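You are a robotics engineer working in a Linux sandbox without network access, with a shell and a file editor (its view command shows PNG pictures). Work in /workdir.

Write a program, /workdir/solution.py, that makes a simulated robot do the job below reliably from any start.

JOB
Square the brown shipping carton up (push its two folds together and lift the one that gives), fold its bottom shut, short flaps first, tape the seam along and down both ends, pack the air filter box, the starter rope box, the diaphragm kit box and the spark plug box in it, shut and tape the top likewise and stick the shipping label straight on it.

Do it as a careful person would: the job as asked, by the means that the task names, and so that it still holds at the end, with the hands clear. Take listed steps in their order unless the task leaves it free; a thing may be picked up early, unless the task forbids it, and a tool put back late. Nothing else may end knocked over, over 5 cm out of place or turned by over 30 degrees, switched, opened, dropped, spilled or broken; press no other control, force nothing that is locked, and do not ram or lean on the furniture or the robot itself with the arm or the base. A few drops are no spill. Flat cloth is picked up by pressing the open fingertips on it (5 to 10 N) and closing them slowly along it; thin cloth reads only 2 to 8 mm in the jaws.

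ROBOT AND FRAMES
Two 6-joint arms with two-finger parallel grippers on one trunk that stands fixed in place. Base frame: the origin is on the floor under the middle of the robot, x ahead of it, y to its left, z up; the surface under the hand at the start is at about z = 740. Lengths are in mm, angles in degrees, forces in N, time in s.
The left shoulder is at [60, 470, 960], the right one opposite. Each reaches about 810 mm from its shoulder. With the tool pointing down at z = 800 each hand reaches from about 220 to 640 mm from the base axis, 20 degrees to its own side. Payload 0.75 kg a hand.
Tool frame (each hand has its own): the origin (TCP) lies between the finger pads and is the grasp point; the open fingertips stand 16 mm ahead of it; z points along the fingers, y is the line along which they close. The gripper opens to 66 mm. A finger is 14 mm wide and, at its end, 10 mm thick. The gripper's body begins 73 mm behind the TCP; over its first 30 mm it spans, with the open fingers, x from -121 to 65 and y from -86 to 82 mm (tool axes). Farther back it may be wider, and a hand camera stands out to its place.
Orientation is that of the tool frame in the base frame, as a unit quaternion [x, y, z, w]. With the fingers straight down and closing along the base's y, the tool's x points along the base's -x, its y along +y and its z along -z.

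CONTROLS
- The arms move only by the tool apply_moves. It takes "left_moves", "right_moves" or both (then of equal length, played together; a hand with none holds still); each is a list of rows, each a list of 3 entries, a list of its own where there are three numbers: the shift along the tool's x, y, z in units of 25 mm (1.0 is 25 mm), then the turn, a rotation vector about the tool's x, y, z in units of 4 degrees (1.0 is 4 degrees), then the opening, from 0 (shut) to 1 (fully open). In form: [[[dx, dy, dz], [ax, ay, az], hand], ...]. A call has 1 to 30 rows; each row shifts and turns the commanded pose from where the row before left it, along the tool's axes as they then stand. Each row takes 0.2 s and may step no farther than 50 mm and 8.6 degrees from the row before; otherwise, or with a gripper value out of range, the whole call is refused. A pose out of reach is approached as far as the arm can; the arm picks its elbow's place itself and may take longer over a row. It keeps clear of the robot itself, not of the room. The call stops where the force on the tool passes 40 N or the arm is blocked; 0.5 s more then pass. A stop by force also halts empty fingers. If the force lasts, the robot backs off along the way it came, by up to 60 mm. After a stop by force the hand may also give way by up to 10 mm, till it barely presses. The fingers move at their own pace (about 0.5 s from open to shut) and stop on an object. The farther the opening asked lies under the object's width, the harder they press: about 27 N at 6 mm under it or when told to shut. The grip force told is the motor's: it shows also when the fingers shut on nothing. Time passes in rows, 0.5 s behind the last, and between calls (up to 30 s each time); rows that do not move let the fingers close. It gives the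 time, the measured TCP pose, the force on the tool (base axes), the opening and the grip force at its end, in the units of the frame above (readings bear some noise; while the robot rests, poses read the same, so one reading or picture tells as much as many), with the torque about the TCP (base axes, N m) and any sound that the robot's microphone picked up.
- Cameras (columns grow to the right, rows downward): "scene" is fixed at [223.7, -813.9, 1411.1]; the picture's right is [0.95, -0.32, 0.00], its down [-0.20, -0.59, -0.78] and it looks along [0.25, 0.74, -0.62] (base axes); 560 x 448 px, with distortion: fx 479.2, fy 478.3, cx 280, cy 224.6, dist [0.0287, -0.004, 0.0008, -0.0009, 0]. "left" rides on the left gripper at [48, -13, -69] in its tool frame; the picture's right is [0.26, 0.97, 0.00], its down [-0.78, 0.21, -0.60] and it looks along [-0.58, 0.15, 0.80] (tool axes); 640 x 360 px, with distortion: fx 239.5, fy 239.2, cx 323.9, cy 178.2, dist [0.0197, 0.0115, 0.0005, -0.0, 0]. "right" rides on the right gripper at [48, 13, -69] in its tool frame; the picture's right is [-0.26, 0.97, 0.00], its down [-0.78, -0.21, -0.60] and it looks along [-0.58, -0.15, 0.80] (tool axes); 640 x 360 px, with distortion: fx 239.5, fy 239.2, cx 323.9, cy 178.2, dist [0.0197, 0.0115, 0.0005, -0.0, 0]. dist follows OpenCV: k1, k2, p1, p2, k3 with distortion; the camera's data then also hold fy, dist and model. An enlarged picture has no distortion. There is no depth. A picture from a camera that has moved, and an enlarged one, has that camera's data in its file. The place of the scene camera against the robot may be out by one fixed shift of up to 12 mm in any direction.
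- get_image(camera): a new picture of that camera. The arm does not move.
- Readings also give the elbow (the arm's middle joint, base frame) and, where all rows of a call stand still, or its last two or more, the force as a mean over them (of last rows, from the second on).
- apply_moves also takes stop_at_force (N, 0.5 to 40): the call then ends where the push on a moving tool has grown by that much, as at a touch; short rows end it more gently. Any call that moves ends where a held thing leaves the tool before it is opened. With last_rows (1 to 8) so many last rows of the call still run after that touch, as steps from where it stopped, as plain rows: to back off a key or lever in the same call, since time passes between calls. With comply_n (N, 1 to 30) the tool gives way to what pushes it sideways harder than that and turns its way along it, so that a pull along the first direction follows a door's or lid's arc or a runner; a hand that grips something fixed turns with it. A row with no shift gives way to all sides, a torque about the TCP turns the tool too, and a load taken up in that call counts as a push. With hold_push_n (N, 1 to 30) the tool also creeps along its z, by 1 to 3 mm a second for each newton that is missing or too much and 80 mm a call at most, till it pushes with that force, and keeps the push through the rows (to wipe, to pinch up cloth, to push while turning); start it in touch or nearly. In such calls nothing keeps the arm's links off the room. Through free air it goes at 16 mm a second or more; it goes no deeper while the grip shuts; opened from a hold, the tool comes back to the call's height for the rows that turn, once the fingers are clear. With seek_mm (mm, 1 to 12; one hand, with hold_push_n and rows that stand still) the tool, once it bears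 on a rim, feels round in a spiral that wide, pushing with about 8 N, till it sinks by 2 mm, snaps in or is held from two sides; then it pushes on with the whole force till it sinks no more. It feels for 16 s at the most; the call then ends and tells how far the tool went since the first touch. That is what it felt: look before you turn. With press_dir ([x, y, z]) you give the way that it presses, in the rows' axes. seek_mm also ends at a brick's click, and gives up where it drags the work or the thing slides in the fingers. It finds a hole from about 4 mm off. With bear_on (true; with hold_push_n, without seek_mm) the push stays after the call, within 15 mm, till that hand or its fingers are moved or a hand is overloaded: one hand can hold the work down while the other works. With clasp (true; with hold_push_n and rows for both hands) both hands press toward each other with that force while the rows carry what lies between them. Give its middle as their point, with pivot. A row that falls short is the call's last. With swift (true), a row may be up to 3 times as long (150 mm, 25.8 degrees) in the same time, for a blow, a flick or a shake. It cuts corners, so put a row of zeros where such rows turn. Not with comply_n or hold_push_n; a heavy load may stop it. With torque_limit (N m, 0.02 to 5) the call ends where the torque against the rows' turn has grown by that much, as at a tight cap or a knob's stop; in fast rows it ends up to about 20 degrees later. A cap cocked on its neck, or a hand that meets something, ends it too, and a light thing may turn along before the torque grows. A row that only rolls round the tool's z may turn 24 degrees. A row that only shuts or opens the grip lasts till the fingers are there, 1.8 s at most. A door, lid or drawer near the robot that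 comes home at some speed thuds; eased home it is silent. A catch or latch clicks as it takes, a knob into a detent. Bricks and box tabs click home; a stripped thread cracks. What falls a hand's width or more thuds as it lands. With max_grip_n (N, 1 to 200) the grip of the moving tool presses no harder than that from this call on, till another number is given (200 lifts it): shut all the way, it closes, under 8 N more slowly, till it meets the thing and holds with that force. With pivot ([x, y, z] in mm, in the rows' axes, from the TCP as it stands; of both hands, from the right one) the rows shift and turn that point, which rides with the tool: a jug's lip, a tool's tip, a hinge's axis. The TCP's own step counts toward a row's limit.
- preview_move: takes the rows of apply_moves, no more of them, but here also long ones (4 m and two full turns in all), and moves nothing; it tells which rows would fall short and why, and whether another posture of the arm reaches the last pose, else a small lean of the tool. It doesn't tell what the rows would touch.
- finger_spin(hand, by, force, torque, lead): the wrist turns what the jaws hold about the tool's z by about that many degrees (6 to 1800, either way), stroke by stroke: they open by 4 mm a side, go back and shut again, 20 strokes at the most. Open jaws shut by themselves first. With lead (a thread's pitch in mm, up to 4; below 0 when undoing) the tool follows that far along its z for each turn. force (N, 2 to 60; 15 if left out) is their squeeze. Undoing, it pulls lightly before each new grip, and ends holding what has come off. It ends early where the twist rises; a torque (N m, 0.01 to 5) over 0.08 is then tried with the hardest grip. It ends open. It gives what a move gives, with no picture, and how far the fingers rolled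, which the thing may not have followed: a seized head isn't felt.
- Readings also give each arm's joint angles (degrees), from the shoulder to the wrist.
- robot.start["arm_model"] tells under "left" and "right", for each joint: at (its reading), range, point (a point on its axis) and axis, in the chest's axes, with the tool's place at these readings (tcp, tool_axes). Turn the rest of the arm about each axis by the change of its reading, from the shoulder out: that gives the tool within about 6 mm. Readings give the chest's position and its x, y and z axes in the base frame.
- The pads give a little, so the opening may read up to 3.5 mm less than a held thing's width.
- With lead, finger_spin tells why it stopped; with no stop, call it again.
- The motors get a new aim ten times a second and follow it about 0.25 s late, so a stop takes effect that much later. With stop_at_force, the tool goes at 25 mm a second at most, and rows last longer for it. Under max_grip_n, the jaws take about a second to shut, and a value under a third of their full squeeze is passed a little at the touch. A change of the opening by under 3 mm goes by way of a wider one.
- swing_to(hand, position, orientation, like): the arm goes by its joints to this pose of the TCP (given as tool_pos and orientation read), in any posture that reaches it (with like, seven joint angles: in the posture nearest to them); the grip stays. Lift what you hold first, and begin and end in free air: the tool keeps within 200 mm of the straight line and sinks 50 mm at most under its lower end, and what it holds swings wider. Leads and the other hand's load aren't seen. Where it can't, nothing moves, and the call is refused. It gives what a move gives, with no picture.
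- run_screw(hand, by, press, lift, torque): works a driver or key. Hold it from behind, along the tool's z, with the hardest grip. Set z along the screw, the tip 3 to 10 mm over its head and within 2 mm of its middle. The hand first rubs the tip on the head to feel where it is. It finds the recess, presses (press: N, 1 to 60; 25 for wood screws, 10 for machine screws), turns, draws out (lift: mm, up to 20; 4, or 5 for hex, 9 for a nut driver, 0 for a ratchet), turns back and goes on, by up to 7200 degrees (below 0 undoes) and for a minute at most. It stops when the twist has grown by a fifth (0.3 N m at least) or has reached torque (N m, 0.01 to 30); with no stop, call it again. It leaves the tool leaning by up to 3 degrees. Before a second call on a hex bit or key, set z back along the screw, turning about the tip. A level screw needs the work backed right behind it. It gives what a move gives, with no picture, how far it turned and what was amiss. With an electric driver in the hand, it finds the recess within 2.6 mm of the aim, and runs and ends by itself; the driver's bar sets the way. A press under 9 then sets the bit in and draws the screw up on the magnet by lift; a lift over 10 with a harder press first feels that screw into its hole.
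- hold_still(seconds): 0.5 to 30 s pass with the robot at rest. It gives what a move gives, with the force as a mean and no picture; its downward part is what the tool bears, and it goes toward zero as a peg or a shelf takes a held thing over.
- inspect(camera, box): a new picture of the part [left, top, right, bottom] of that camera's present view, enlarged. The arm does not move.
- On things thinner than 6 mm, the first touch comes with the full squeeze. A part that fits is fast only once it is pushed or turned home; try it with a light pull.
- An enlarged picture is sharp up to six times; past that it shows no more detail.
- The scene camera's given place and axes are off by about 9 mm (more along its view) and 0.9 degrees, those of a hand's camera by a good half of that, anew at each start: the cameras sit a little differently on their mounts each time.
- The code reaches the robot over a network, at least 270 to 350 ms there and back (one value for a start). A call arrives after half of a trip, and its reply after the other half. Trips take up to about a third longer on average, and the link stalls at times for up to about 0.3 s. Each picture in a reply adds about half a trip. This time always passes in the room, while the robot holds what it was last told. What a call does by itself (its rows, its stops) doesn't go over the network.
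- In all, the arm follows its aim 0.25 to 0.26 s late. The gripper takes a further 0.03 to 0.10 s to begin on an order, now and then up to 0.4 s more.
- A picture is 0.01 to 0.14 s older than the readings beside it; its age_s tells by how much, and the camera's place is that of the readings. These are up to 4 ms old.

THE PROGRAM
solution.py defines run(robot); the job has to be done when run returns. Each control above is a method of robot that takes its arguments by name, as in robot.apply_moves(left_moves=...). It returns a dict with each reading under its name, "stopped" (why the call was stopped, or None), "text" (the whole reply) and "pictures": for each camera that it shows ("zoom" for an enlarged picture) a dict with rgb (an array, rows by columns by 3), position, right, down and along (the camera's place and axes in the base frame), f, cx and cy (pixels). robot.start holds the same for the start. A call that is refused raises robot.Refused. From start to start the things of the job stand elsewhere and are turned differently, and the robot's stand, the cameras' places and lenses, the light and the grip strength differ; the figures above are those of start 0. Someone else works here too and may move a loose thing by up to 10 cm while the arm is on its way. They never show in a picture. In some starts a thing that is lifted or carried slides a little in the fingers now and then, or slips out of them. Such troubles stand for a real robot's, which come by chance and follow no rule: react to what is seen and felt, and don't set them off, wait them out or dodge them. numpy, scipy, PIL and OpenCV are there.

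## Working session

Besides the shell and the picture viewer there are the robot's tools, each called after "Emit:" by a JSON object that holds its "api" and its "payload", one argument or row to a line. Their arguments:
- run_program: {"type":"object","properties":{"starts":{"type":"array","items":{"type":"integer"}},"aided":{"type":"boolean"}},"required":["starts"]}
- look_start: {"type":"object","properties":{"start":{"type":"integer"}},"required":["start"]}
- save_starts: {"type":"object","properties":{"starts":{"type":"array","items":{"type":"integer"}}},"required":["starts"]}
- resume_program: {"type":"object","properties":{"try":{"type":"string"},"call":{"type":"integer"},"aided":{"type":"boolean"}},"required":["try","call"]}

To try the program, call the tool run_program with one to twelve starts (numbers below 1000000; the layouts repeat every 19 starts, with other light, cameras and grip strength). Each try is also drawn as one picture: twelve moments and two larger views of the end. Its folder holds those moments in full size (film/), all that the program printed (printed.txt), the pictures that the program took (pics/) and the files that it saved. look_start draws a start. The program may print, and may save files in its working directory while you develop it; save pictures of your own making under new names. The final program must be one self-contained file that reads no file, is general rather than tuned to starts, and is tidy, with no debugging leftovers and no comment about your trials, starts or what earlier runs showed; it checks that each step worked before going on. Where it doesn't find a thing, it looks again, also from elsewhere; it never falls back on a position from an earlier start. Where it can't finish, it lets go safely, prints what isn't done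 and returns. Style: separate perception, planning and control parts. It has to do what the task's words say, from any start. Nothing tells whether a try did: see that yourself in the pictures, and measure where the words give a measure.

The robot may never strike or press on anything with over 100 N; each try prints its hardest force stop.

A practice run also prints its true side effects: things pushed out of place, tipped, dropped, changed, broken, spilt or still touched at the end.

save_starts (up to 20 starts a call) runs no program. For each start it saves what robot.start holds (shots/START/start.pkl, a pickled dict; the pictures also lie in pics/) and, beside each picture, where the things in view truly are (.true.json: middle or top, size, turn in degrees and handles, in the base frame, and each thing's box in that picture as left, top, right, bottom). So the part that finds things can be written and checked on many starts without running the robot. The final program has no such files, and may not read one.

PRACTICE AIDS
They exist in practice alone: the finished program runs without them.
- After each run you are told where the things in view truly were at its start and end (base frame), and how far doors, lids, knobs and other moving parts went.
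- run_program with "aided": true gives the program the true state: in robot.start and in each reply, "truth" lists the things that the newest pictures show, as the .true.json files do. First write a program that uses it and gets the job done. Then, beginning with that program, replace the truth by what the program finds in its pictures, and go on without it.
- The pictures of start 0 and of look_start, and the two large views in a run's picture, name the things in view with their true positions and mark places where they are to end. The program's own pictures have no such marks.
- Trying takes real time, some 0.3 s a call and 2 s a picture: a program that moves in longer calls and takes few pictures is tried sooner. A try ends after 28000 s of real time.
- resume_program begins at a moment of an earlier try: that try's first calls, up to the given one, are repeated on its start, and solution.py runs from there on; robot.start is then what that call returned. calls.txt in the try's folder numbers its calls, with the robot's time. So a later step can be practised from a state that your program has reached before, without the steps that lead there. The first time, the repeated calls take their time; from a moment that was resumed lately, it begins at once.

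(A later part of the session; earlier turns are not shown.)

```bash
cd /workdir; ls; ls src dev tools runs; cat tools/build.sh; cat src/a_geometry.py
```

```text
dev
pics
runs
shots
solution.py
src
start0
tools
v
dev:
__pycache__
cal.py
gen_poses.py
kin.py
lib.py
ob.pkl
poses.pkl
rob.py
t1.py
t2.py
t3.py
t4.py
t5.py
t6.py
t7.py
t8.py
t9.py
vis.py
x_006_start14_left.pkl
x_006_start14_right.pkl
x_006_start15_left.pkl
x_006_start15_right.pkl

runs:
002_start1
003_start0
004_start14
005_start14
005_start6
006_start14
006_start15

src:
a_geometry.py
b_camera.py
d_control.py
e_plan.py

tools:
build.sh
mont.py
#!/bin/bash
cd /workdir; cat src/[a-z]_*.py > dev/lib.py
"""Squares up, tapes, packs, shuts and labels a shipping carton with two arms.

Parts: geometry and kinematics, perception, control, planning, and the job's steps.
Lengths are in mm, angles in degrees, forces in N; places are in the base frame.
"""
import cv2
import numpy as np
from scipy.ndimage import map_coordinates
from scipy.optimize import least_squares
from scipy.spatial.transform import Rotation


class Failure(Exception):
    """A step could not be finished."""


# ======================================================================================
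# Geometry and kinematics
# ======================================================================================

TABLE = 740.0
HANDS = ("left", "right")
SIDE = {"left": 1, "right": -1}
UP = np.array([0.0, 0.0, 1.0])
POINTING_DOWN = np.diag([-1.0, 1.0, -1.0])
JOINT_RANGE = np.array([[-175, 175], [-104, 70], [2, 178], [-175, 175], [-105, 126], [-175, 175]], float)
ELBOW_OFFSET, UPPER_ARM, FOREARM, WRIST_TO_TCP = 59.5, 300.0, 300.0, 199.7
FULL_OPENING = 66.0
TIP = 16.0


def vec(*values):
    return np.array(values, float)


def unit(v):
    return np.asarray(v, float) / np.linalg.norm(v)


def cosd(a):
    return np.cos(np.radians(a))


def sind(a):
    return np.sin(np.radians(a))


def bearing(v):
    return float(np.degrees(np.arctan2(v[1], v[0])))


def wrap(angle, period=360.0):
    return (angle + period / 2) % period - period / 2


def rot_x(a):
    c, s = cosd(a), sind(a)
    return np.array([[1, 0, 0], [0, c, -s], [0, s, c]])


def rot_y(a):
    c, s = cosd(a), sind(a)
    return np.array([[c, 0, s], [0, 1, 0], [-s, 0, c]])


def rot_z(a):
    c, s = cosd(a), sind(a)
    return np.array([[c, -s, 0], [s, c, 0], [0, 0, 1]])


def rot_of(rotvec):
    return cv2.Rodrigues(np.radians(np.asarray(rotvec, float)))[0]


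def rotvec_of(rot):
    return np.degrees(Rotation.from_matrix(rot).as_rotvec())


def axes_from(z, x=None, y=None):
    """Axes with z as given, and x or y as near to the given direction as can be."""
    z = unit(z)
    if y is None:
        y = np.cross(z, x)
    x = unit(np.cross(y, z))
    return np.column_stack([x, np.cross(z, x), z])


class Pose:
    """A place and three axes (the columns of rot)."""

    def __init__(self, pos=(0, 0, 0), rot=np.eye(3)):
        self.pos, self.rot = np.array(pos, float), np.array(rot, float)

    def __matmul__(self, other):
        if isinstance(other, Pose):
            return Pose(self.pos + self.rot @ other.pos, self.rot @ other.rot)
        return np.asarray(other, float) @ self.rot.T + self.pos

    def inv(self):
        return Pose(-self.rot.T @ self.pos, self.rot.T)

    def shifted(self, by):
        return Pose(self.pos + by, self.rot)

    def advanced(self, by):
        return self.shifted(by * self.rot[:, 2])

    def toward(self, other, part):
        turn = rot_of(part * rotvec_of(self.rot.T @ other.rot))
        return Pose(self.pos + part * (other.pos - self.pos), self.rot @ turn)

    def gap(self, other):
        """Distance and angle to another pose."""
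        return np.linalg.norm(other.pos - self.pos), np.linalg.norm(rotvec_of(self.rot.T @ other.rot))

    @property
    def yaw(self):
        return bearing(self.rot[:, 0])


def on_table(x, y, yaw=0.0, z=TABLE):
    return Pose((x, y, z), rot_z(yaw))


def shoulder(hand):
    return vec(60, 470 * SIDE[hand], 960)


def arm_points(hand, q):
    """Elbow, wrist and tool pose at these joint angles."""
    s = -SIDE[hand]
    rot = rot_z(s * q[0]) @ rot_y(q[1])
    elbow = shoulder(hand) + rot @ vec(ELBOW_OFFSET, 0, UPPER_ARM)
    rot = rot @ rot_y(q[2])
    wrist = elbow + FOREARM * rot[:, 2]
    rot = rot @ rot_z(s * q[3]) @ rot_y(q[4]) @ rot_z(s * q[5])
    return elbow, wrist, Pose(wrist + WRIST_TO_TCP * rot[:, 2], rot)


def forward(hand, q):
    return arm_points(hand, q)[2]


def postures(hand, pose):
    """Both sets of joint angles (wrist flipped or not) that give the pose, whatever the ranges."""
    s = -SIDE[hand]
    wrist = pose.pos - WRIST_TO_TCP * pose.rot[:, 2] - shoulder(hand)
    out, upper = np.hypot(wrist[0], wrist[1]), np.hypot(ELBOW_OFFSET, UPPER_ARM)
    cos_bend = (wrist @ wrist - upper ** 2 - FOREARM ** 2) / (2 * upper * FOREARM)
    if abs(cos_bend) > 1:
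        return []
    bend, lead = np.degrees(np.arccos(cos_bend)), bearing((UPPER_ARM, ELBOW_OFFSET))
    q1, q3 = bearing(wrist), bend + lead
    q2 = bearing((wrist[2], out)) - bearing((upper + FOREARM * cos_bend, FOREARM * sind(bend))) - lead
    m = (rot_z(q1) @ rot_y(q2 + q3)).T @ pose.rot
    q5 = np.degrees(np.arccos(np.clip(m[2, 2], -1, 1)))
    return [vec(s * q1, q2, q3, s * bearing(k * m[:, 2]), k * q5, s * bearing((-k * m[2, 0], k * m[2, 1])))
            for k in (1, -1)]


def joint_room(q):
    """How far the joints are from the ends of their ranges; a nearly straight arm counts as an end."""
    return min(np.minimum(q - JOINT_RANGE[:, 0], JOINT_RANGE[:, 1] - q).min(), q[2] - 20)


def inverse(hand, pose, near=vec(0, 0, 90, 0, 80, 0), room=0.0):
    """The reachable posture nearest to the given one, or None."""
    found = [q for q in postures(hand, pose) if joint_room(q) >= room]
    return min(found, key=lambda q: np.abs(q - near)[3:].sum(), default=None)


def line(start, *goals, step=30.0, turn=6.0):
    """Poses along straight lines through the goals, in steps of at most that length and turn."""
    path = []
    for goal in goals:
        distance, angle = start.gap(goal)
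        count = max(1, int(np.ceil(max(distance / step, angle / turn) - 1e-6)))
        path += [start.toward(goal, k / count) for k in range(1, count + 1)]
        start = goal
    return path


def joint_line(hand, start, goal, step=36.0, turn=7.0):
    """Joint angles along a straight line in joint space, in steps that keep the tool to those limits."""
    fine = np.linspace(start, goal, 25)
    poses = [forward(hand, q) for q in fine]
    cost = np.cumsum([0] + [max(np.divide(a.gap(b), (step, turn))) + 1e-6 for a, b in zip(poses, poses[1:])])
    parts = np.interp(np.linspace(0, cost[-1], int(np.ceil(cost[-1])) + 1), cost, np.linspace(0, 1, 25))
    return [start + part * (goal - start) for part in parts[1:]]
```

```bash
cd /workdir; cat src/b_camera.py
```

```text
# ======================================================================================
# Perception: cameras and their calibration
# ======================================================================================

class View:
    """One picture with its camera; the camera's axes are right, down and along."""

    def __init__(self, picture):
        self.rgb = np.asarray(picture["rgb"])
        u, _, vt = np.linalg.svd(np.column_stack([picture[k] for k in ("right", "down", "along")]))
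        self.pose = self.told = Pose(picture["position"], u @ vt)
        self.focal = vec(picture["f"], picture.get("fy", picture["f"]))
        self.centre = vec(picture["cx"], picture["cy"]) - 0.5
        self.dist = np.array(picture.get("dist", np.zeros(5)), float)
        self.smooth = cv2.GaussianBlur(self.rgb.astype(np.float32), (0, 0), 0.6)
        self.size = vec(self.rgb.shape[1], self.rgb.shape[0])

    def project(self, points, pose=None):
        pose = pose or self.pose
        local = (np.asarray(points, float) - pose.pos) @ pose.rot
        depth = np.maximum(local[..., 2], 1.0)
        x, y = local[..., 0] / depth, local[..., 1] / depth
        k1, k2, p1, p2 = self.dist[:4]
        r2 = np.minimum(x * x + y * y, 4.0)
        radial = 1 + k1 * r2 + k2 * r2 * r2
        x, y = x * radial + 2 * p1 * x * y + p2 * (r2 + 2 * x * x), y * radial + p1 * (r2 + 2 * y * y) + 2 * p2 * x * y
        return np.stack([x, y], -1) * self.focal + self.centre

    def rays(self, pixels, pose=None):
        """Directions of sight through the pixels."""
        flat = (np.asarray(pixels, float).reshape(-1, 1, 2) - self.centre) / self.focal
        flat = cv2.undistortPoints(flat, np.eye(3), self.dist).reshape(-1, 2)
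        return np.c_[flat, np.ones(len(flat))] @ (pose or self.pose).rot.T

    def on_level(self, pixels, z, pose=None):
        """Where the pixels lie if they are at height z."""
        pose = pose or self.pose
        rays = self.rays(pixels, pose)
        return pose.pos + rays * ((z - pose.pos[2]) / np.minimum(rays[:, 2:], -1e-3))

    def shows(self, pixels, border=3):
        return ((pixels >= border) & (pixels < self.size - 1 - border)).all(-1)


def sample(image, pixels):
    """The image's values at these (column, row) places."""
    if image.ndim == 3:
        return np.stack([sample(image[..., k], pixels) for k in range(image.shape[2])], -1)
    return map_coordinates(image, [pixels[..., 1], pixels[..., 0]], order=1, mode="nearest")


def grown(mask, by):
    """The mask grown by so many pixels, or shrunk if that is negative."""
    kernel = cv2.getStructuringElement(cv2.MORPH_ELLIPSE, (2 * abs(by) + 1,) * 2)
    return (cv2.dilate if by > 0 else cv2.erode)(mask.astype(np.uint8), kernel) > 0


def blobs(mask, least):
    """The connected parts of a mask that have at least so many pixels, largest first."""
    count, labels, stats, _ = cv2.connectedComponentsWithStats(mask.astype(np.uint8), connectivity=4)
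    order = sorted(range(1, count), key=lambda k: -stats[k, cv2.CC_STAT_AREA])
    return [labels == k for k in order if stats[k, cv2.CC_STAT_AREA] >= least]


def outline_of(mask):
    contours, _ = cv2.findContours(mask.astype(np.uint8), cv2.RETR_EXTERNAL, cv2.CHAIN_APPROX_NONE)
    return np.concatenate(contours).reshape(-1, 2).astype(float)


def pixels_of(mask):
    return np.argwhere(mask)[:, ::-1].astype(float)


def softened(residuals, scale):
    """Residuals whose squares make the Cauchy loss, so that stray ones count little."""
    return np.sign(residuals) * np.sqrt(np.log1p((residuals / scale) ** 2))


def robot_mask(view):
    """The robot's own parts, which are dark and grey."""
    top, low = view.smooth.max(2), view.smooth.min(2)
    return grown(grown((top < 85) & (top - low < 8 + 0.12 * top), -3), 3)


def card_mask(view):
    red, green, blue = np.moveaxis(view.smooth, 2, 0)
    return (red > 1.07 * green) & (red < 1.55 * green) & (green > 1.1 * blue) & (green < 2.1 * blue) & (red > 45)


class Calibration:
    """How an arm and its camera truly lie against their readings."""

    SPREAD = vec(1, 0.6, 0.4, 3, 1.5, 3, 5, 5, 5, 0.5, 0.5, 0.5, 2.5, 2.5, 1)

    def __init__(self, hand, values=np.zeros(15)):
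        self.hand, self.values = hand, np.array(values)
        self.joint_zero, self.base_shift = self.values[:6], self.values[12:]
        self.mount_shift, self.mount_turn = self.values[6:9], rot_of(self.values[9:12])

    def tool(self, read, q):
        """The tool's true pose, from its read pose and joint angles."""
        slip = forward(self.hand, q + self.joint_zero) @ forward(self.hand, q).inv()
        return (slip @ read).shifted(self.base_shift)

    def camera(self, told, read, q):
        mount = read.inv() @ told
        return self.tool(read, q) @ Pose(mount.pos + self.mount_shift, self.mount_turn @ mount.rot)


# The flat carton, in axes at the middle of its lower long wall: x toward the fold that
# rises, y toward the top flaps.
FLAT_LEFT, FLAT_RIGHT, FLAT_HALF_WIDTH, FLAT_TOP = -110.5, 260.5, 127.0, 12.3
FLAT_MIDDLE = (FLAT_LEFT + FLAT_RIGHT) / 2


def flat_edges(spacing=7.0):
    """Points on the flat carton's outline, with their outward directions and the layer they are on."""
    def slope(x):
        return 6.9 + (x + 110) * 0.036

    edges = [((-111, -44, 6.9), (-111, 44, 6.9), (-1, 0, 0), 0), ((261, -47, FLAT_TOP), (261, 47, FLAT_TOP), (1, 0, 0), 0)]
    for s in (1, -1):
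        edges += [((-104, 127 * s, 3), (34, 127 * s, 3), (0, s, 0), 1),
                  ((-104, 123.2 * s, slope(-104)), (34, 123.2 * s, slope(34)), (0, s, 0), 2),
                  ((46, 127 * s, FLAT_TOP), (254, 127 * s, FLAT_TOP), (0, s, 0), 0),
                  ((-108, 54 * s, 6.9), (-108, 120 * s, 6.9), (-1, 0, 0), 0),
                  ((258, 54 * s, FLAT_TOP), (258, 124 * s, FLAT_TOP), (1, 0, 0), 0)]
    rows = [np.r_[point, out, layer] for a, b, out, layer in edges
            for point in np.linspace(a, b, int(np.linalg.norm(np.subtract(a, b)) / spacing) + 1)]
    rows = np.array(rows)
    return rows[:, :3], rows[:, 3:6], rows[:, 6]


def flat_blob(view, near=None):
    """The flat carton's pixels: the card-coloured patch of the right size on the table."""
    best, best_area = None, 25e3
    for blob in blobs(grown(grown(card_mask(view), 2), -4), 1500):
        points = view.on_level(outline_of(blob), TABLE + 10)[:, :2].astype(np.float32)
        middle, sides, _ = cv2.minAreaRect(points)
        area = cv2.contourArea(cv2.convexHull(points))
        off = np.hypot(*np.subtract(middle, (400, -70) if near is None else near[:2]))
        if off < 260 and max(sides) < 480 and min(sides) < 350 and area > best_area:
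            best, best_area = grown(blob, 2), area
    return best


def flat_rim(view, blob):
    """The blob's outline where it is the carton's own, not a finger's or the picture's."""
    rim = outline_of(blob)[::3]
    return rim[view.shows(rim) & (sample(grown(robot_mask(view), 6).astype(np.float32), rim) == 0)]


def off_flat_outline(points, flat):
    local = np.abs((flat.inv() @ points)[:, :2] - (FLAT_MIDDLE, 0)) - ((FLAT_RIGHT - FLAT_LEFT) / 2 - 2, FLAT_HALF_WIDTH)
    return np.linalg.norm(np.maximum(local, 0), axis=1) + np.minimum(local.max(1), 0)


def find_flat(view):
    """The flat carton's pose from one picture, or None. Its slots tell which end is which."""
    blob = flat_blob(view)
    if blob is None:
        return None
    points = view.on_level(flat_rim(view, blob), TABLE + 10)
    middle = view.on_level(pixels_of(blob)[::7], TABLE + 10).mean(0)

    def pose(x):
        return on_table(x[0], x[1], x[2]) @ Pose((-FLAT_MIDDLE, 0, 0))

    fits = [least_squares(lambda x: softened(off_flat_outline(points, pose(x)), 12), (middle[0], middle[1], yaw))
            for yaw in range(-180, 0, 30)]
    x = min(fits, key=lambda fit: fit.cost).x
    own = robot_mask(view).astype(np.float32)

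    def slot_depth(flat):
        grid = np.array([[(40 + dx, s * y, 11) for dx in np.arange(-30, 31)] for s in (1, -1) for y in range(65, 115, 6)])
        pixels = view.project(flat @ grid)
        red = sample(view.smooth[..., 0], pixels)
        clear = (sample(own, pixels).max(1) == 0) & view.shows(pixels).all(1)
        return np.median((np.median(red, 1) - red.min(1))[clear]) if clear.any() else 25.0

    return max((pose(x), pose(x + (0, 0, 180))), key=slot_depth)


def card_edges(view, camera, points, outward, reach):
    """Near each outline point, where bright card ends: the pixels, their normals, and which were found."""
    pixels = view.project(points, camera)
    along = view.project(points + np.cross(outward, UP), camera) - pixels
    normal = np.c_[along[:, 1], -along[:, 0]] / np.linalg.norm(along, axis=1)[:, None]
    normal *= np.sign(((view.project(points + outward, camera) - pixels) * normal).sum(1))[:, None]
    steps = np.arange(-reach, reach + 0.01, 0.25)
    probes, out = pixels[:, None] + steps[:, None] * normal[:, None], normal[:, None]
    red, card = view.smooth[..., 0], card_mask(view).astype(np.float32)
    drop = sample(red, probes - 0.8 * out) - sample(red, probes + 0.8 * out)
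    drop *= (sample(card, probes - 2.5 * out) > 0.5) & (sample(card, probes + 8 * out) < 0.5)
    peak = drop.argmax(1)
    weight = np.maximum(drop - 0.6 * drop.max(1, keepdims=True), 0) * (np.abs(steps - steps[peak, None]) <= 1.5)
    found = pixels + normal * ((weight @ steps) / (weight.sum(1) + 1e-6))[:, None]
    good = (drop.max(1) > 15) & (peak > 0) & (peak < len(steps) - 1) & view.shows(found)
    return found, normal, good & (sample(grown(robot_mask(view), 5).astype(np.float32), found) == 0)


def flat_matches(view, camera, flat, reach):
    """Outline points (in the carton's axes) that this picture shows, with their pixels and normals."""
    points, outward, layer = flat_edges()
    lower, upper = (view.project(flat @ points[layer == k], camera) for k in (1, 2))
    out = view.project(flat @ (points + outward)[layer == 2], camera) - upper
    use = layer == 0
    use[layer == 1] = ((lower - upper) * out).sum(1) > 0
    use[layer == 2] = ~use[layer == 1]
    found, normal, good = card_edges(view, camera, flat @ points[use], outward[use] @ flat.rot.T, reach)
    return points[use][good], found[good], normal[good]


def calibrate(views, flat):
    """Both arms' calibrations and the flat carton's pose, fitted to the hands' pictures of it.

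    Also gives, for each picture, the part of its outline points that the fit meets within a pixel.
    """
    rims = [(view, flat_blob(view, flat @ (FLAT_MIDDLE, 0, 0))) for view in views]
    rims = [(view, flat_rim(view, blob)) for view, blob in rims if blob is not None]
    start = np.r_[np.zeros(30), flat.pos[:2], flat.yaw]
    spread = np.r_[Calibration.SPREAD, Calibration.SPREAD, 100, 100, 30]

    def unpack(x):
        arms = {hand: Calibration(hand, x[15 * k:15 * k + 15]) for k, hand in enumerate(HANDS)}
        return arms, on_table(*x[30:])

    def camera(arms, view):
        return arms[view.hand].camera(view.told, view.read, view.joints)

    def rough(x, scale):
        arms, flat = unpack(x)
        off = [off_flat_outline(view.on_level(rim[::2], TABLE + 10, camera(arms, view)), flat) for view, rim in rims]
        return np.r_[0.3 * softened(np.concatenate(off), scale), (x - start) / spread]

    def misses(x, matches):
        arms, flat = unpack(x)
        return [((view.project(flat @ points, camera(arms, view)) - found) * normal).sum(1)
                for view, (points, found, normal) in zip(views, matches)]

    def fine(x, matches, scale):
        return np.r_[0.5 * softened(np.concatenate(misses(x, matches)), scale), (x - start) / spread]

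    x = start
    for scale in (20, 5):
        x = least_squares(rough, x, args=(scale,), x_scale=spread, max_nfev=8).x
    for reach, scale in ((7, 1.5), (3, 0.5), (2, 0.4)):
        arms, flat = unpack(x)
        matches = [flat_matches(view, camera(arms, view), flat, reach) for view in views]
        x = least_squares(fine, x, args=(matches, scale), x_scale=spread, max_nfev=6).x
    return (*unpack(x), [float((np.abs(miss) < 1).sum()) / len(flat_edges()[0]) for miss in misses(x, matches)])
```

```bash
cd /workdir; cat src/d_control.py; cat src/e_plan.py; cat solution.py
```

```text
# ======================================================================================
# Control
# ======================================================================================

JOINT_LAG = vec(0.04, 0.75, 0.42, 0.15, 0.24, 0.25)
ROW_STEP, ROW_TURN, ROWS_PER_CALL = 49.0, 8.4, 30


class Arm:
    """One arm: takes true poses and turns them into rows for the robot."""

    def __init__(self, hand, start):
        self.hand, self.calibration = hand, Calibration(hand)
        self.update(start)
        self.ordered = self.read          # the pose that the robot has been told
        self.aim = self.joints.copy()     # the true joint angles that are wanted
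        self.heading = np.zeros(6)        # which way each joint last went, from -1 to 1
        self.trim = np.zeros(6)           # what is added to the order against sag
        self.opening = min(self.width, FULL_OPENING)

    def update(self, reply):
        def value(name):
            return reply[f"{self.hand}_{name}"]

        self.read = Pose(value("tool_pos"), Rotation.from_quat(value("orientation")).as_matrix())
        self.joints = np.delete(np.array(value("joint angles"), float), 2)
        self.force = np.array(reply.get(f"{self.hand}_mean force", value("contact_force")), float)
        self.width = float(value("width"))

    def set_calibration(self, calibration):
        self.aim = self.aim + calibration.joint_zero - self.calibration.joint_zero
        self.calibration = calibration

    def pose_at(self, q):
        return forward(self.hand, q).shifted(self.calibration.base_shift)

    @property
    def pose(self):
        """Where the tool truly is."""
        return self.calibration.tool(self.read, self.joints)

    @property
    def goal(self):
        """Where the tool is wanted."""
        return self.pose_at(self.aim)

    def solve(self, pose, near=None, room=1.5):
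        """True joint angles for a true pose, or None."""
        near = self.aim if near is None else near
        found = [q for q in postures(self.hand, pose.shifted(-self.calibration.base_shift))
                 if joint_room(q - self.calibration.joint_zero) >= room]
        return min(found, key=lambda q: np.abs(q - near)[3:].sum(), default=None)

    def trace(self, path, near=None, room=1.5):
        """Joint angles along a path of poses, or None if a pose is out of reach or the wrist would flip."""
        track = [self.aim if near is None else near]
        for pose in path:
            q = self.solve(pose, track[-1], room)
            if q is None or np.abs(q - track[-1]).max() > 70:
                return None
            track.append(q)
        return track[1:]

    def order_for(self, q):
        """The pose to order so that the joints, with their lag, come to q."""
        self.heading = np.clip(self.heading + (q - self.aim) / 0.25, -1, 1)
        self.aim = q
        motors = q - self.calibration.joint_zero + self.trim + self.heading * JOINT_LAG
        return forward(self.hand, np.clip(motors, JOINT_RANGE[:, 0] + 0.3, JOINT_RANGE[:, 1] - 0.3))

    def row_to(self, pose, opening):
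        step = self.ordered.inv() @ pose
        self.ordered = pose
        return [(step.pos / 25).tolist(), (rotvec_of(step.rot) / 4).tolist(), float(np.clip(opening / FULL_OPENING, 0, 1))]

    def error(self):
        """The wanted joint angles less the true ones."""
        q = self.solve(self.pose, room=-30)
        return self.aim - (self.joints + self.calibration.joint_zero if q is None else q)

    def restart(self):
        """After a stop the robot's order is where the tool stands."""
        self.aim = self.aim - self.error()
        self.ordered, self.heading = self.read, np.zeros(6)


class Rig:
    """Both arms and the cameras."""

    def __init__(self, robot):
        self.robot = robot
        self.arms = {hand: Arm(hand, robot.start) for hand in HANDS}
        self.left, self.right = self.arms["left"], self.arms["right"]
        self.reply = robot.start

    def take(self, reply):
        self.reply = reply
        for arm in self.arms.values():
            arm.update(reply)
        return reply

    def play(self, tracks, openings=None, **options):
        """Runs joint tracks, by hand, together. Gives the reason of a stop, or None."""
        count = max(len(track) for track in tracks.values())
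        rows = {hand: [] for hand in tracks}
        for hand, opening in (openings or {}).items():
            self.arms[hand].opening = opening
        for k in range(count):
            orders = {hand: self.arms[hand].order_for(track[min(k, len(track) - 1)]) for hand, track in tracks.items()}
            starts = {hand: self.arms[hand].ordered for hand in tracks}
            parts = int(max(max(np.divide(starts[h].gap(orders[h]), (ROW_STEP, ROW_TURN))) for h in tracks)) + 1
            for part in range(1, parts + 1):
                for hand in tracks:
                    arm = self.arms[hand]
                    rows[hand].append(arm.row_to(starts[hand].toward(orders[hand], part / parts), arm.opening))
        total = len(next(iter(rows.values())))
        for first in range(0, total, ROWS_PER_CALL):
            moves = {f"{hand}_moves": rows[hand][first:first + ROWS_PER_CALL] for hand in rows}
            stopped = self.take(self.robot.apply_moves(**moves, **options))["stopped"]
            if stopped:
                for hand in tracks:
                    self.arms[hand].restart()
                return stopped
        return None

    def follow(self, paths, openings=None, **options):
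        """Runs paths of true poses, by hand, together."""
        tracks = {hand: self.arms[hand].trace(path) for hand, path in paths.items()}
        for hand, track in tracks.items():
            if track is None:
                raise Failure(f"the {hand} hand cannot reach along its way to {paths[hand][-1].pos.round()}")
        return self.play(tracks, openings, **options)

    def move(self, hand, *goals, step=30.0, turn=6.0, opening=None, **options):
        """Moves one hand along straight lines."""
        path = line(self.arms[hand].goal, *goals, step=step, turn=turn)
        return self.follow({hand: path}, None if opening is None else {hand: opening}, **options)

    def move_both(self, left, right, step=30.0, turn=6.0, openings=None, **options):
        """Moves both hands along straight lines, arriving together."""
        goals = {"left": left, "right": right}
        count = max(len(line(self.arms[h].goal, goals[h], step=step, turn=turn)) for h in HANDS)
        paths = {h: [self.arms[h].goal.toward(goals[h], k / count) for k in range(1, count + 1)] for h in HANDS}
        return self.follow(paths, openings, **options)

    def swing(self, goals, openings=None):
        """Takes the hands to these joint angles, straight in joint space."""
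        return self.play({h: joint_line(h, self.arms[h].aim, q) for h, q in goals.items()}, openings)

    def grip(self, hand, opening, rows=3, **options):
        """Opens or shuts the fingers and gives their opening."""
        arm = self.arms[hand]
        self.play({hand: [arm.aim] * rows}, {hand: opening}, **options)
        return arm.width

    def settle(self, *hands, within=1.0, tries=3):
        """In free air, trims the orders till the tools are where they are wanted."""
        for _ in range(tries):
            off = [self.arms[h] for h in hands if max(np.divide(self.arms[h].pose.gap(self.arms[h].goal), (1, 0.6))) > within]
            if not off:
                return
            for arm in off:
                arm.trim = arm.trim + np.clip(arm.error(), -3, 3)
            self.play({arm.hand: [arm.aim] for arm in off})

    def wait(self, seconds):
        self.take(self.robot.hold_still(seconds=seconds))

    def look(self, camera, box=None):
        """A new picture; a hand's camera comes with its calibrated pose."""
        if box is None:
            reply = self.robot.get_image(camera=camera)
        else:
            reply = self.robot.inspect(camera=camera, box=[int(v) for v in box])
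        view = View(next(iter(reply["pictures"].values())))
        if camera in self.arms:
            arm = self.arms[camera]
            view.hand, view.read, view.joints, view.tool, view.opening = camera, arm.read, arm.joints, arm.pose, arm.width
            view.pose = arm.calibration.camera(view.told, arm.read, arm.joints)
        return view


# ======================================================================================
# Planning
# ======================================================================================

def camera_mount(hand):
    s = SIDE[hand]
    return Pose((48, -13 * s, -70), axes_from((-0.574, 0.154 * s, 0.804), x=(0.259 * s, 0.966, 0)))


def looking_at(hand, target, distance, azimuth, dip, roll=0.0):
    """The tool pose whose camera sees the target from that far, looking that way and so far down.

    With no roll the fingers point below the line of sight; at 180 they point above it.
    """
    along = rot_z(azimuth) @ rot_y(dip) @ vec(1, 0, 0)
    axes = axes_from(along, x=rot_z(azimuth) @ vec(0, 1, 0)) @ rot_z(roll)
    return Pose(target - distance * along, axes) @ camera_mount(hand).inv()


def rest_posture(hand):
    return inverse(hand, Pose((340, 480 * SIDE[hand], 1040), POINTING_DOWN))


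# Distance, azimuth against the line from the shoulder, dip and roll of the calibration pictures.
CALIBRATION_VIEWS = ((400, -35, 58, 25), (340, 5, 62, -80), (420, 40, 45, -20), (380, 45, 50, 100),
                     (330, 0, 48, 165), (380, -30, 48, -140), (430, -40, 40, -75))


def calibration_postures(arm, middle):
    """Postures of varied joint angles from which the hand's camera sees the flat carton."""
    s, toward = SIDE[arm.hand], middle - shoulder(arm.hand)
    found = []
    for distance, azimuth, dip, roll in CALIBRATION_VIEWS:
        for nearer in range(0, 200, 20):
            target = middle - nearer * unit(toward * (1, 1, 0))
            pose = looking_at(arm.hand, target, distance, bearing(toward) - s * azimuth, dip, -s * roll)
            q = inverse(arm.hand, pose, room=6)
            if q is not None and q[4] > 12:
                found.append(q)
                break
    return sorted(found, key=lambda q: q[5])
import sys,time; sys.path.insert(0,'/workdir/dev')
from rob import *
def run(robot):
    t0=time.time()
    R=Rob(robot); Q=pickle.load(open('/workdir/dev/poses.pkl','rb'))
    R.move(left=([350,520,1050],DOWN),right=([350,-520,1050],DOWN))
    c=R.pic('scene'); keep(R,'s',c)
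    k=0
    for h in ['right','left']:
        home=R.q(h)
        for q in Q[h]:
            jmove(R,h,q,wait=1); c=R.pic(h); keep(R,f'{h[0]}{k}',c); k+=1
            if np.abs(R.q(h)-q).max()>4: print('off',k,R.q(h),q)
        jmove(R,h,home)
    tip=A(600,-345,790); k=0
    for tgt,dist,dirn,z in [(tip,200,[0.3,0,-1],1),(tip,180,[0.5,0.7,-1],1),(tip,200,[0.5,-0.5,-1],1),([480,-345,790],330,[0.3,0,-1],0)]:
        p,Rt=aim('right',tgt,dist,dirn)
        if ik('right',p,Rt) is None: print('unreach',p); continue
        R.move(right=(p,Rt),wait=2); c=R.pic('right'); keep(R,f'g{k}',c)
        if z: c=R.pic('right',[230,125,420,232]); keep(R,f'gz{k}',c)
        k+=1
    print(t0,time.time()-t0)
```

Emit:
{"api": "look_start", "payload": {
  "start": 14
}}

```text
t: 0.0
left_tool_pos: [434.1, 332.1, 1023.5]
left_orientation: [0.001, 1.0, 0.003, -0.006]
left_contact_force: [-0.2, -0.1, -0.1]
left_moment: [0.01, 0.0, -0.01]
left_width: 66.0
left_finger_force: 0.0
left_joint angles: [20.2, 8.4, 0.0, 86.3, 0.0, 86.1, 20.1]
left_elbow: [156.4, 434.4, 1248.9]
right_tool_pos: [340.8, -88.6, 992.7]
right_orientation: [-0.003, 1.0, -0.007, -0.005]
right_contact_force: [0.5, -0.6, -0.2]
right_moment: [-0.03, 0.03, 0.01]
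right_width: 65.9
right_finger_force: 0.0
right_joint angles: [53.6, 24.2, 0.0, 69.0, 0.1, 87.8, 53.3]
right_elbow: [164.2, -331.0, 1207.2]
chest position: [0.1, -0.1, 960.1]
chest axes: [[1.0, 0.0, 0.0], [0.0, 1.0, 0.0], [0.0, 0.0, 1.0]]
pictures: runs/007_start14/pics/000_scene.png, runs/007_start14/pics/000_right.png, runs/007_start14/pics/000_left.png
```

```bash
cd /workdir; ls shots/14 shots/14/pics runs/006_start14 | head -60; cat shots/14/pics/*scene.true.json | head -c 5000; cat dev/t9.py; cat tools/mont.py; cat dev/rob.py
```

```text
runs/006_start14:
calls.txt
film
film.png
g0.pkl
g1.pkl
g2.pkl
g3.pkl
gz0.pkl
gz1.pkl
gz2.pkl
l36.pkl
l37.pkl
l38.pkl
l39.pkl
l40.pkl
l41.pkl
l42.pkl
l43.pkl
l44.pkl
l45.pkl
l46.pkl
l47.pkl
l48.pkl
l49.pkl
l50.pkl
l51.pkl
l52.pkl
l53.pkl
l54.pkl
l55.pkl
l56.pkl
l57.pkl
l58.pkl
l59.pkl
l60.pkl
l61.pkl
l62.pkl
l63.pkl
l64.pkl
l65.pkl
l66.pkl
l67.pkl
l68.pkl
l69.pkl
l70.pkl
l71.pkl
pics
printed.txt
r0.pkl
r1.pkl
r10.pkl
r11.pkl
r12.pkl
r13.pkl
r14.pkl
r15.pkl
r16.pkl
r17.pkl
r18.pkl
{"time_s": 0.0, "things": [{"name": "brown shipping carton", "centre": [405.0, 55.0, 742.0], "size": [220.0, 101.0, 4.0], "yaw": -90.0, "tilt": 0, "foot_top_z": [740.0, 743.0], "box": [291, 258, 340, 273]}, {"name": "air filter box", "centre": [289.0, 320.0, 757.0], "size": [84.0, 56.0, 34.0], "yaw": -90.0, "tilt": 0, "foot_top_z": [740.0, 774.0], "box": [321, 300, 369, 354]}, {"name": "brown shipping carton inside", "top": [360.0, 55.0, 818.0], "size": [208.0, 138.0], "yaw": -90.0}, {"name": "starter rope box", "centre": [523.0, 217.0, 755.0], "size": [66.0, 54.0, 30.0], "yaw": -177.0, "tilt": 0, "foot_top_z": [740.0, 770.0], "box": [229, 244, 270, 278]}, {"name": "diaphragm kit box", "centre": [615.0, 103.0, 751.0], "size": [72.0, 48.0, 22.0], "yaw": -94.0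, "tilt": 0, "foot_top_z": [740.0, 762.0], "box": [218, 208, 253, 237]}, {"name": "spark plug box", "centre": [427.0, 308.0, 753.0], "size": [88.0, 26.0, 26.0], "yaw": 22.0, "tilt": 0, "foot_top_z": [740.0, 766.0], "box": [251, 292, 299, 312]}, {"name": "shipping label", "centre": [605.0, -170.0, 815.0], "size": [76.0, 114.0, 0.0], "yaw": -90.0, "tilt": 0, "foot_top_z": [814.0, 816.0], "box": [272, 138, 315, 156]}, {"name": "brown shipping carton back bottom flap", "centre": [316.0, -95.0, 751.0], "handles": [[286.0, -131.0, 751.0]], "moves": "turns", "axis": [0.0, -1.0, 0.0], "pivot": [354.0, -95.0, 751.0], "now": 0.0, "shut_open": [90.0, 0.0], "box": [362, 181, 419, 237]}, {"name": "brown shipping carton back wall", "centre": [405.0, -95.0, 751.0], "moves": "turns", "axis": [-1.0, 0.0, 0.0], "pivot": [405.0, -205.0, 749.0], "now": 178.0, "shut_open": [90.0, 0.0], "box": [317, 172, 389, 229]}, {"name": "brown shipping carton back top flap", "centre": [494.0, -95.0, 751.0], "handles": [[524.0, -95.0, 751.0]], "moves": "turns", "axis": [0.0, 1.0, 0.0], "pivot": [456.0, -95.0, 751.0], "now": 0.0, "shut_open": [90.0, 0.0], "box": [287, 167, 348, 217]}, {"name": "brown shipping carton front bottom flap", "centre": [316.0, 55.0, 742.0], "handles": [[286.0, 91.0, 742.0]], "moves": "turns", "axis": [0.0, 1.0, 0.0], "pivot": [354.0, 55.0, 742.0], "now": 0.0, "shut_open": [90.0, 0.0], "box": [340, 223, 403, 282]}, {"name": "brown shipping carton left bottom flap", "centre": [320.0, 90.0, 748.0], "handles": [[290.0, 66.0, 749.0]], "moves": "turns", "axis": [0.0, -1.0, 0.03], "pivot": [358.0, 90.0, 748.0], "now": 0.0, "shut_open": [90.0, 0.0], "box": [337, 229, 394, 279]}, {"name": "brown shipping carton left wall", "centre": [405.0, 90.0, 748.0], "moves": "turns", "axis": [-1.0, 0.0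, 0.0], "pivot": [405.0, 15.0, 749.0], "now": 2.0, "shut_open": [90.0, 0.0], "box": [293, 218, 360, 270]}, {"name": "brown shipping carton front top flap", "centre": [494.0, 55.0, 742.0], "handles": [[524.0, 55.0, 742.0]], "moves": "turns", "axis": [0.0, -1.0, 0.0], "pivot": [456.0, 55.0, 742.0], "now": 0.0, "shut_open": [90.0, 0.0], "box": [260, 211, 317, 258]}, {"name": "brown shipping carton left top flap", "centre": [490.0, 90.0, 748.0], "handles": [[520.0, 90.0, 748.0]], "moves": "turns", "axis": [0.0, 1.0, -0.03], "pivot": [452.0, 90.0, 748.0], "now": 0.0, "shut_open": [90.0, 0.0], "box": [261, 211, 319, 258]}, {"name": "red tape gun", "centre": [449.0, -346.0, 769.0], "size": [307.0, 125.0, 58.0], "yaw": 10.0, "tilt": 0, "foot_top_z": [740.0, 798.0], "handles": [[360.0, -379.0, 769.0]], "box": [315, 119, 428, 161]}]}from lib import *
import pickle,time
np.set_printoptions(precision=1,suppress=True,linewidth=170)
def mkview(d,h):
    v=View(d['c']); l=d['last']; v.hand=h; v.read=Pose(l[h+'_tool_pos'],Rotation.from_quat(l[h+'_orientation']).as_matrix()); v.joints=np.delete(np.array(l[h+'_joint angles']),2); return v
if __name__=='__main__':
  for run in('006_start14','006_start15'):
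    V=[mkview(pickle.load(open(f'/workdir/runs/{run}/{"r" if k<36 else "l"}{k}.pkl','rb')),'right' if k<36 else 'left') for k in range(72)]
    F=[find_flat(v) for v in V[::4]]; print([None if f is None else np.r_[f.pos[:2],f.yaw].round().astype(int).tolist() for f in F])
    for sel in (V[::5],V[2::5]):
        t=time.time(); arms,flat,fit=calibrate(sel,F[0]); print(time.time()-t,flat.pos,flat.yaw,np.array(fit))
        for h in HANDS: print('  ',h,arms[h].values)
  s=pickle.load(open('/workdir/shots/0/start.pkl','rb'))
  for h in HANDS:
    for m in (vec(400,-20,745),vec(300,-150,745),vec(455,30,745),vec(450,-200,745)):
        Q=calibration_postures(Arm(h,s),m); print(h,m,len(Q), min(forward(h,q).pos[2] for a,b in zip(Q,Q[1:]) for q in joint_line(h,a,b)).round(), sum(len(joint_line(h,a,b)) for a,b in zip(Q,Q[1:])))
        if m[0]==400:
            for q in Q: print('     ',q,forward(h,q).pos)
import sys, numpy as np
from PIL import Image, ImageDraw
def mont(ims, cols, out, labels=None, scale=1.0):
    ims=[Image.fromarray(i) if isinstance(i,np.ndarray) else (Image.open(i).convert('RGB') if isinstance(i,str) else i) for i in ims]
    if scale!=1: ims=[i.resize((int(i.width*scale),int(i.height*scale)),Image.LANCZOS) for i in ims]
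    w=max(i.width for i in ims);h=max(i.height for i in ims)
    rows=(len(ims)+cols-1)//cols
    M=Image.new('RGB',(w*cols,h*rows))
    d=ImageDraw.Draw(M)
    for k,i in enumerate(ims):
        M.paste(i,((k%cols)*w,(k//cols)*h))
        if labels: d.text(((k%cols)*w+3,(k//cols)*h+3),str(labels[k]),fill=(255,255,0))
    M.save(out)
if __name__=='__main__':
    mont(sys.argv[4:],int(sys.argv[2]),sys.argv[1],[a.split('/')[-1] for a in sys.argv[4:]],float(sys.argv[3]))
import numpy as np, pickle, os
from kin import *
from PIL import Image
def quat(R): return Rot.from_matrix(R).as_quat()
class Rob:
    def __init__(s,robot,state=None):
        s.r=robot; s.last={}; s.read(robot.start)
        s.cmd={h:(s.pos(h),s.rot(h)) for h in SG}; s.grip={h:min(1,s.last[h+'_width']/66) for h in SG}
        s.truth={}
    def read(s,r):
        if 'left_tool_pos' in r: s.last=r
        return r
    def pos(s,h): return np.array(s.last[h+'_tool_pos'])
    def rot(s,h): return Rot.from_quat(s.last[h+'_orientation']).as_matrix()
    def q(s,h): return np.array(s.last[h+'_joint angles'])[[0,1,3,4,5,6]]
    def force(s,h): return np.array(s.last.get(h+'_mean force',s.last[h+'_contact_force']))
    def show(s,tag='',hs=SG):
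        for h in hs:
            print(f"{tag} t={s.last['t']} {h[0]} p{s.pos(h)} dp{s.pos(h)-s.cmd[h][0]} dr{rvec(s.rot(h)@s.cmd[h][1].T)} F{s.force(h)} M{np.array(s.last[h+'_moment'])} w{s.last[h+'_width']} g{s.last[h+'_finger_force']} q{s.q(h).round(0)}", s.last['stopped'] or '')
    def play(s,paths,**kw):
        """paths: hand -> list of (p,R,grip)"""
        n=len(next(iter(paths.values())))
        for a in range(0,n,30):
            args={}
            for h,P in paths.items():
                p,R=s.cmd[h]; rows=[]
                for p1,R1,g in P[a:a+30]:
                    rows.append([(R.T@(p1-p)/25).tolist(),(rvec(R.T@R1)/4).tolist(),float(g)]); p,R=p1,R1
                args[h+'_moves']=rows; s.cmd[h]=(p,R); s.grip[h]=g
            r=s.read(s.r.apply_moves(**args,**kw))
            if r['stopped']:
                print('STOP',r['stopped'])
                for h in paths: s.cmd[h]=(s.pos(h),s.rot(h))
                break
        return r
    def move(s,step=30,turn=6,n=1,wait=0,**kw):
        T={}
        for h in SG:
            if h in kw:
                t=list(kw.pop(h))+[None,None]; p0,R0=s.cmd[h]
                p=p0 if t[0] is None else np.array(t[0],float); R=R0 if t[1] is None else t[1]; g=s.grip[h] if t[2] is None else t[2]
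                T[h]=(p0,R0,p,R,g); n=max(n,int(np.ceil(np.linalg.norm(p-p0)/step)),int(np.ceil(np.linalg.norm(rvec(R0.T@R))/turn)))
        paths={h:[(p0+(p-p0)*min(1,k/n),R0@rv(rvec(R0.T@R)*min(1,k/n)),g) for k in range(1,n+1+wait)] for h,(p0,R0,p,R,g) in T.items()}
        return s.play(paths,**kw)
    def swing(s,h,p,R,near=None):
        q=ik(h,np.array(p,float),R,near); kw={}
        if q is not None: kw['like']=[q[0],q[1],0,*q[2:]]
        r=s.read(s.r.swing_to(hand=h,position=[float(v) for v in p],orientation=quat(R).tolist(),**kw)); s.cmd[h]=(np.array(p,float),R)
        if r['stopped']: print('STOP',r['stopped'])
        return r
    def hold(s,t=0.5): return s.read(s.r.hold_still(seconds=t))
    def pic(s,cam,box=None):
        r=s.r.get_image(camera=cam) if box is None else s.r.inspect(camera=cam,box=[int(v) for v in box])
        s.read(r); s.truth={t['name'].replace('brown shipping ',''):t for t in r.get('truth',[])}
        return next(iter(r['pictures'].values()))
def project(c,P):
    d=np.atleast_2d(P)-c['position']; z=d@c['along']; x=d@c['right']/z; y=d@c['down']/z
    if 'dist' in c:
        k=c['dist']; r2=x*x+y*y; f=1+k[0]*r2+k[1]*r2*r2
        x,y=x*f+2*k[2]*x*y+k[3]*(r2+2*x*x),y*f+k[2]*(r2+2*y*y)+2*k[3]*x*y
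    return np.c_[c['cx']+c['f']*x,c['cy']+c.get('fy',c['f'])*y]
def cam_in_tool(h):
    sg=-1 if h=='right' else 1
    tR=np.column_stack([[sg*.2594,.9658,0],[-.777,sg*.2087,-.594],[-.5737,sg*.1541,.8045]]); u,_,vt=np.linalg.svd(tR)
    return A(48,-13*sg,-69),u@vt
def aim(h,tgt,dist,dirn,rightv=(0,1,0)):
    z=unit(dirn); y=unit(np.cross(z,rightv)); cR=np.column_stack([np.cross(y,z),y,z])
    tp,tR=cam_in_tool(h); Rt=cR@tR.T
    return np.array(tgt)-z*dist-Rt@tp,Rt
def keep(R,name,c):
    pickle.dump(dict(c=c,last={k:v for k,v in R.last.items() if k not in('pictures','text')},truth=R.truth),open(name+'.pkl','wb'))
def jpath(h,q0,q1,g,step=40,turn=7.5):
    n=1
    while True:
        P=[fk(h,q0+(q1-q0)*k/n) for k in range(n+1)]
        if all(np.linalg.norm(a[0]-b[0])<step and np.linalg.norm(rvec(a[1].T@b[1]))<turn for a,b in zip(P,P[1:])): break
        n+=1
    return [(p,R,g) for p,R in P[1:]]
def jmove(R,h,q1,wait=0,**kw):
    q0=ik(h,*R.cmd[h],R.q(h)); P=jpath(h,q0,np.array(q1,float),R.grip[h]); return R.play({h:P+P[-1:]*wait},**kw)
```

View /workdir/runs/007_start14/pics/000_scene.png

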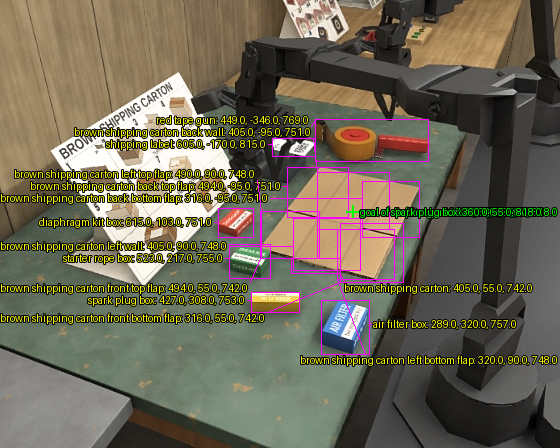

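```bash
cd /workdir; python3 tools/mont.py v/a.png 2 1.0 runs/006_start14/pics/*07[3-9]*.png runs/006_start14/pics/*08*.png; ls runs/006_start14/pics | tail -20
```

```text
172_left.json
172_left.png
175_left.json
175_left.png
179_left.json
179_left.png
183_right.json
183_right.png
184_zoom.json
184_zoom.png
187_right.json
187_right.png
188_zoom.json
188_zoom.png
190_right.json
190_right.png
191_zoom.json
191_zoom.png
193_right.json
193_right.png
```

```bash
cd /workdir; python3 tools/mont.py v/a.png 2 1.0 runs/006_start14/pics/{183_right,184_zoom,187_right,188_zoom,191_zoom,193_right}.png
```

```text
(no output)
```

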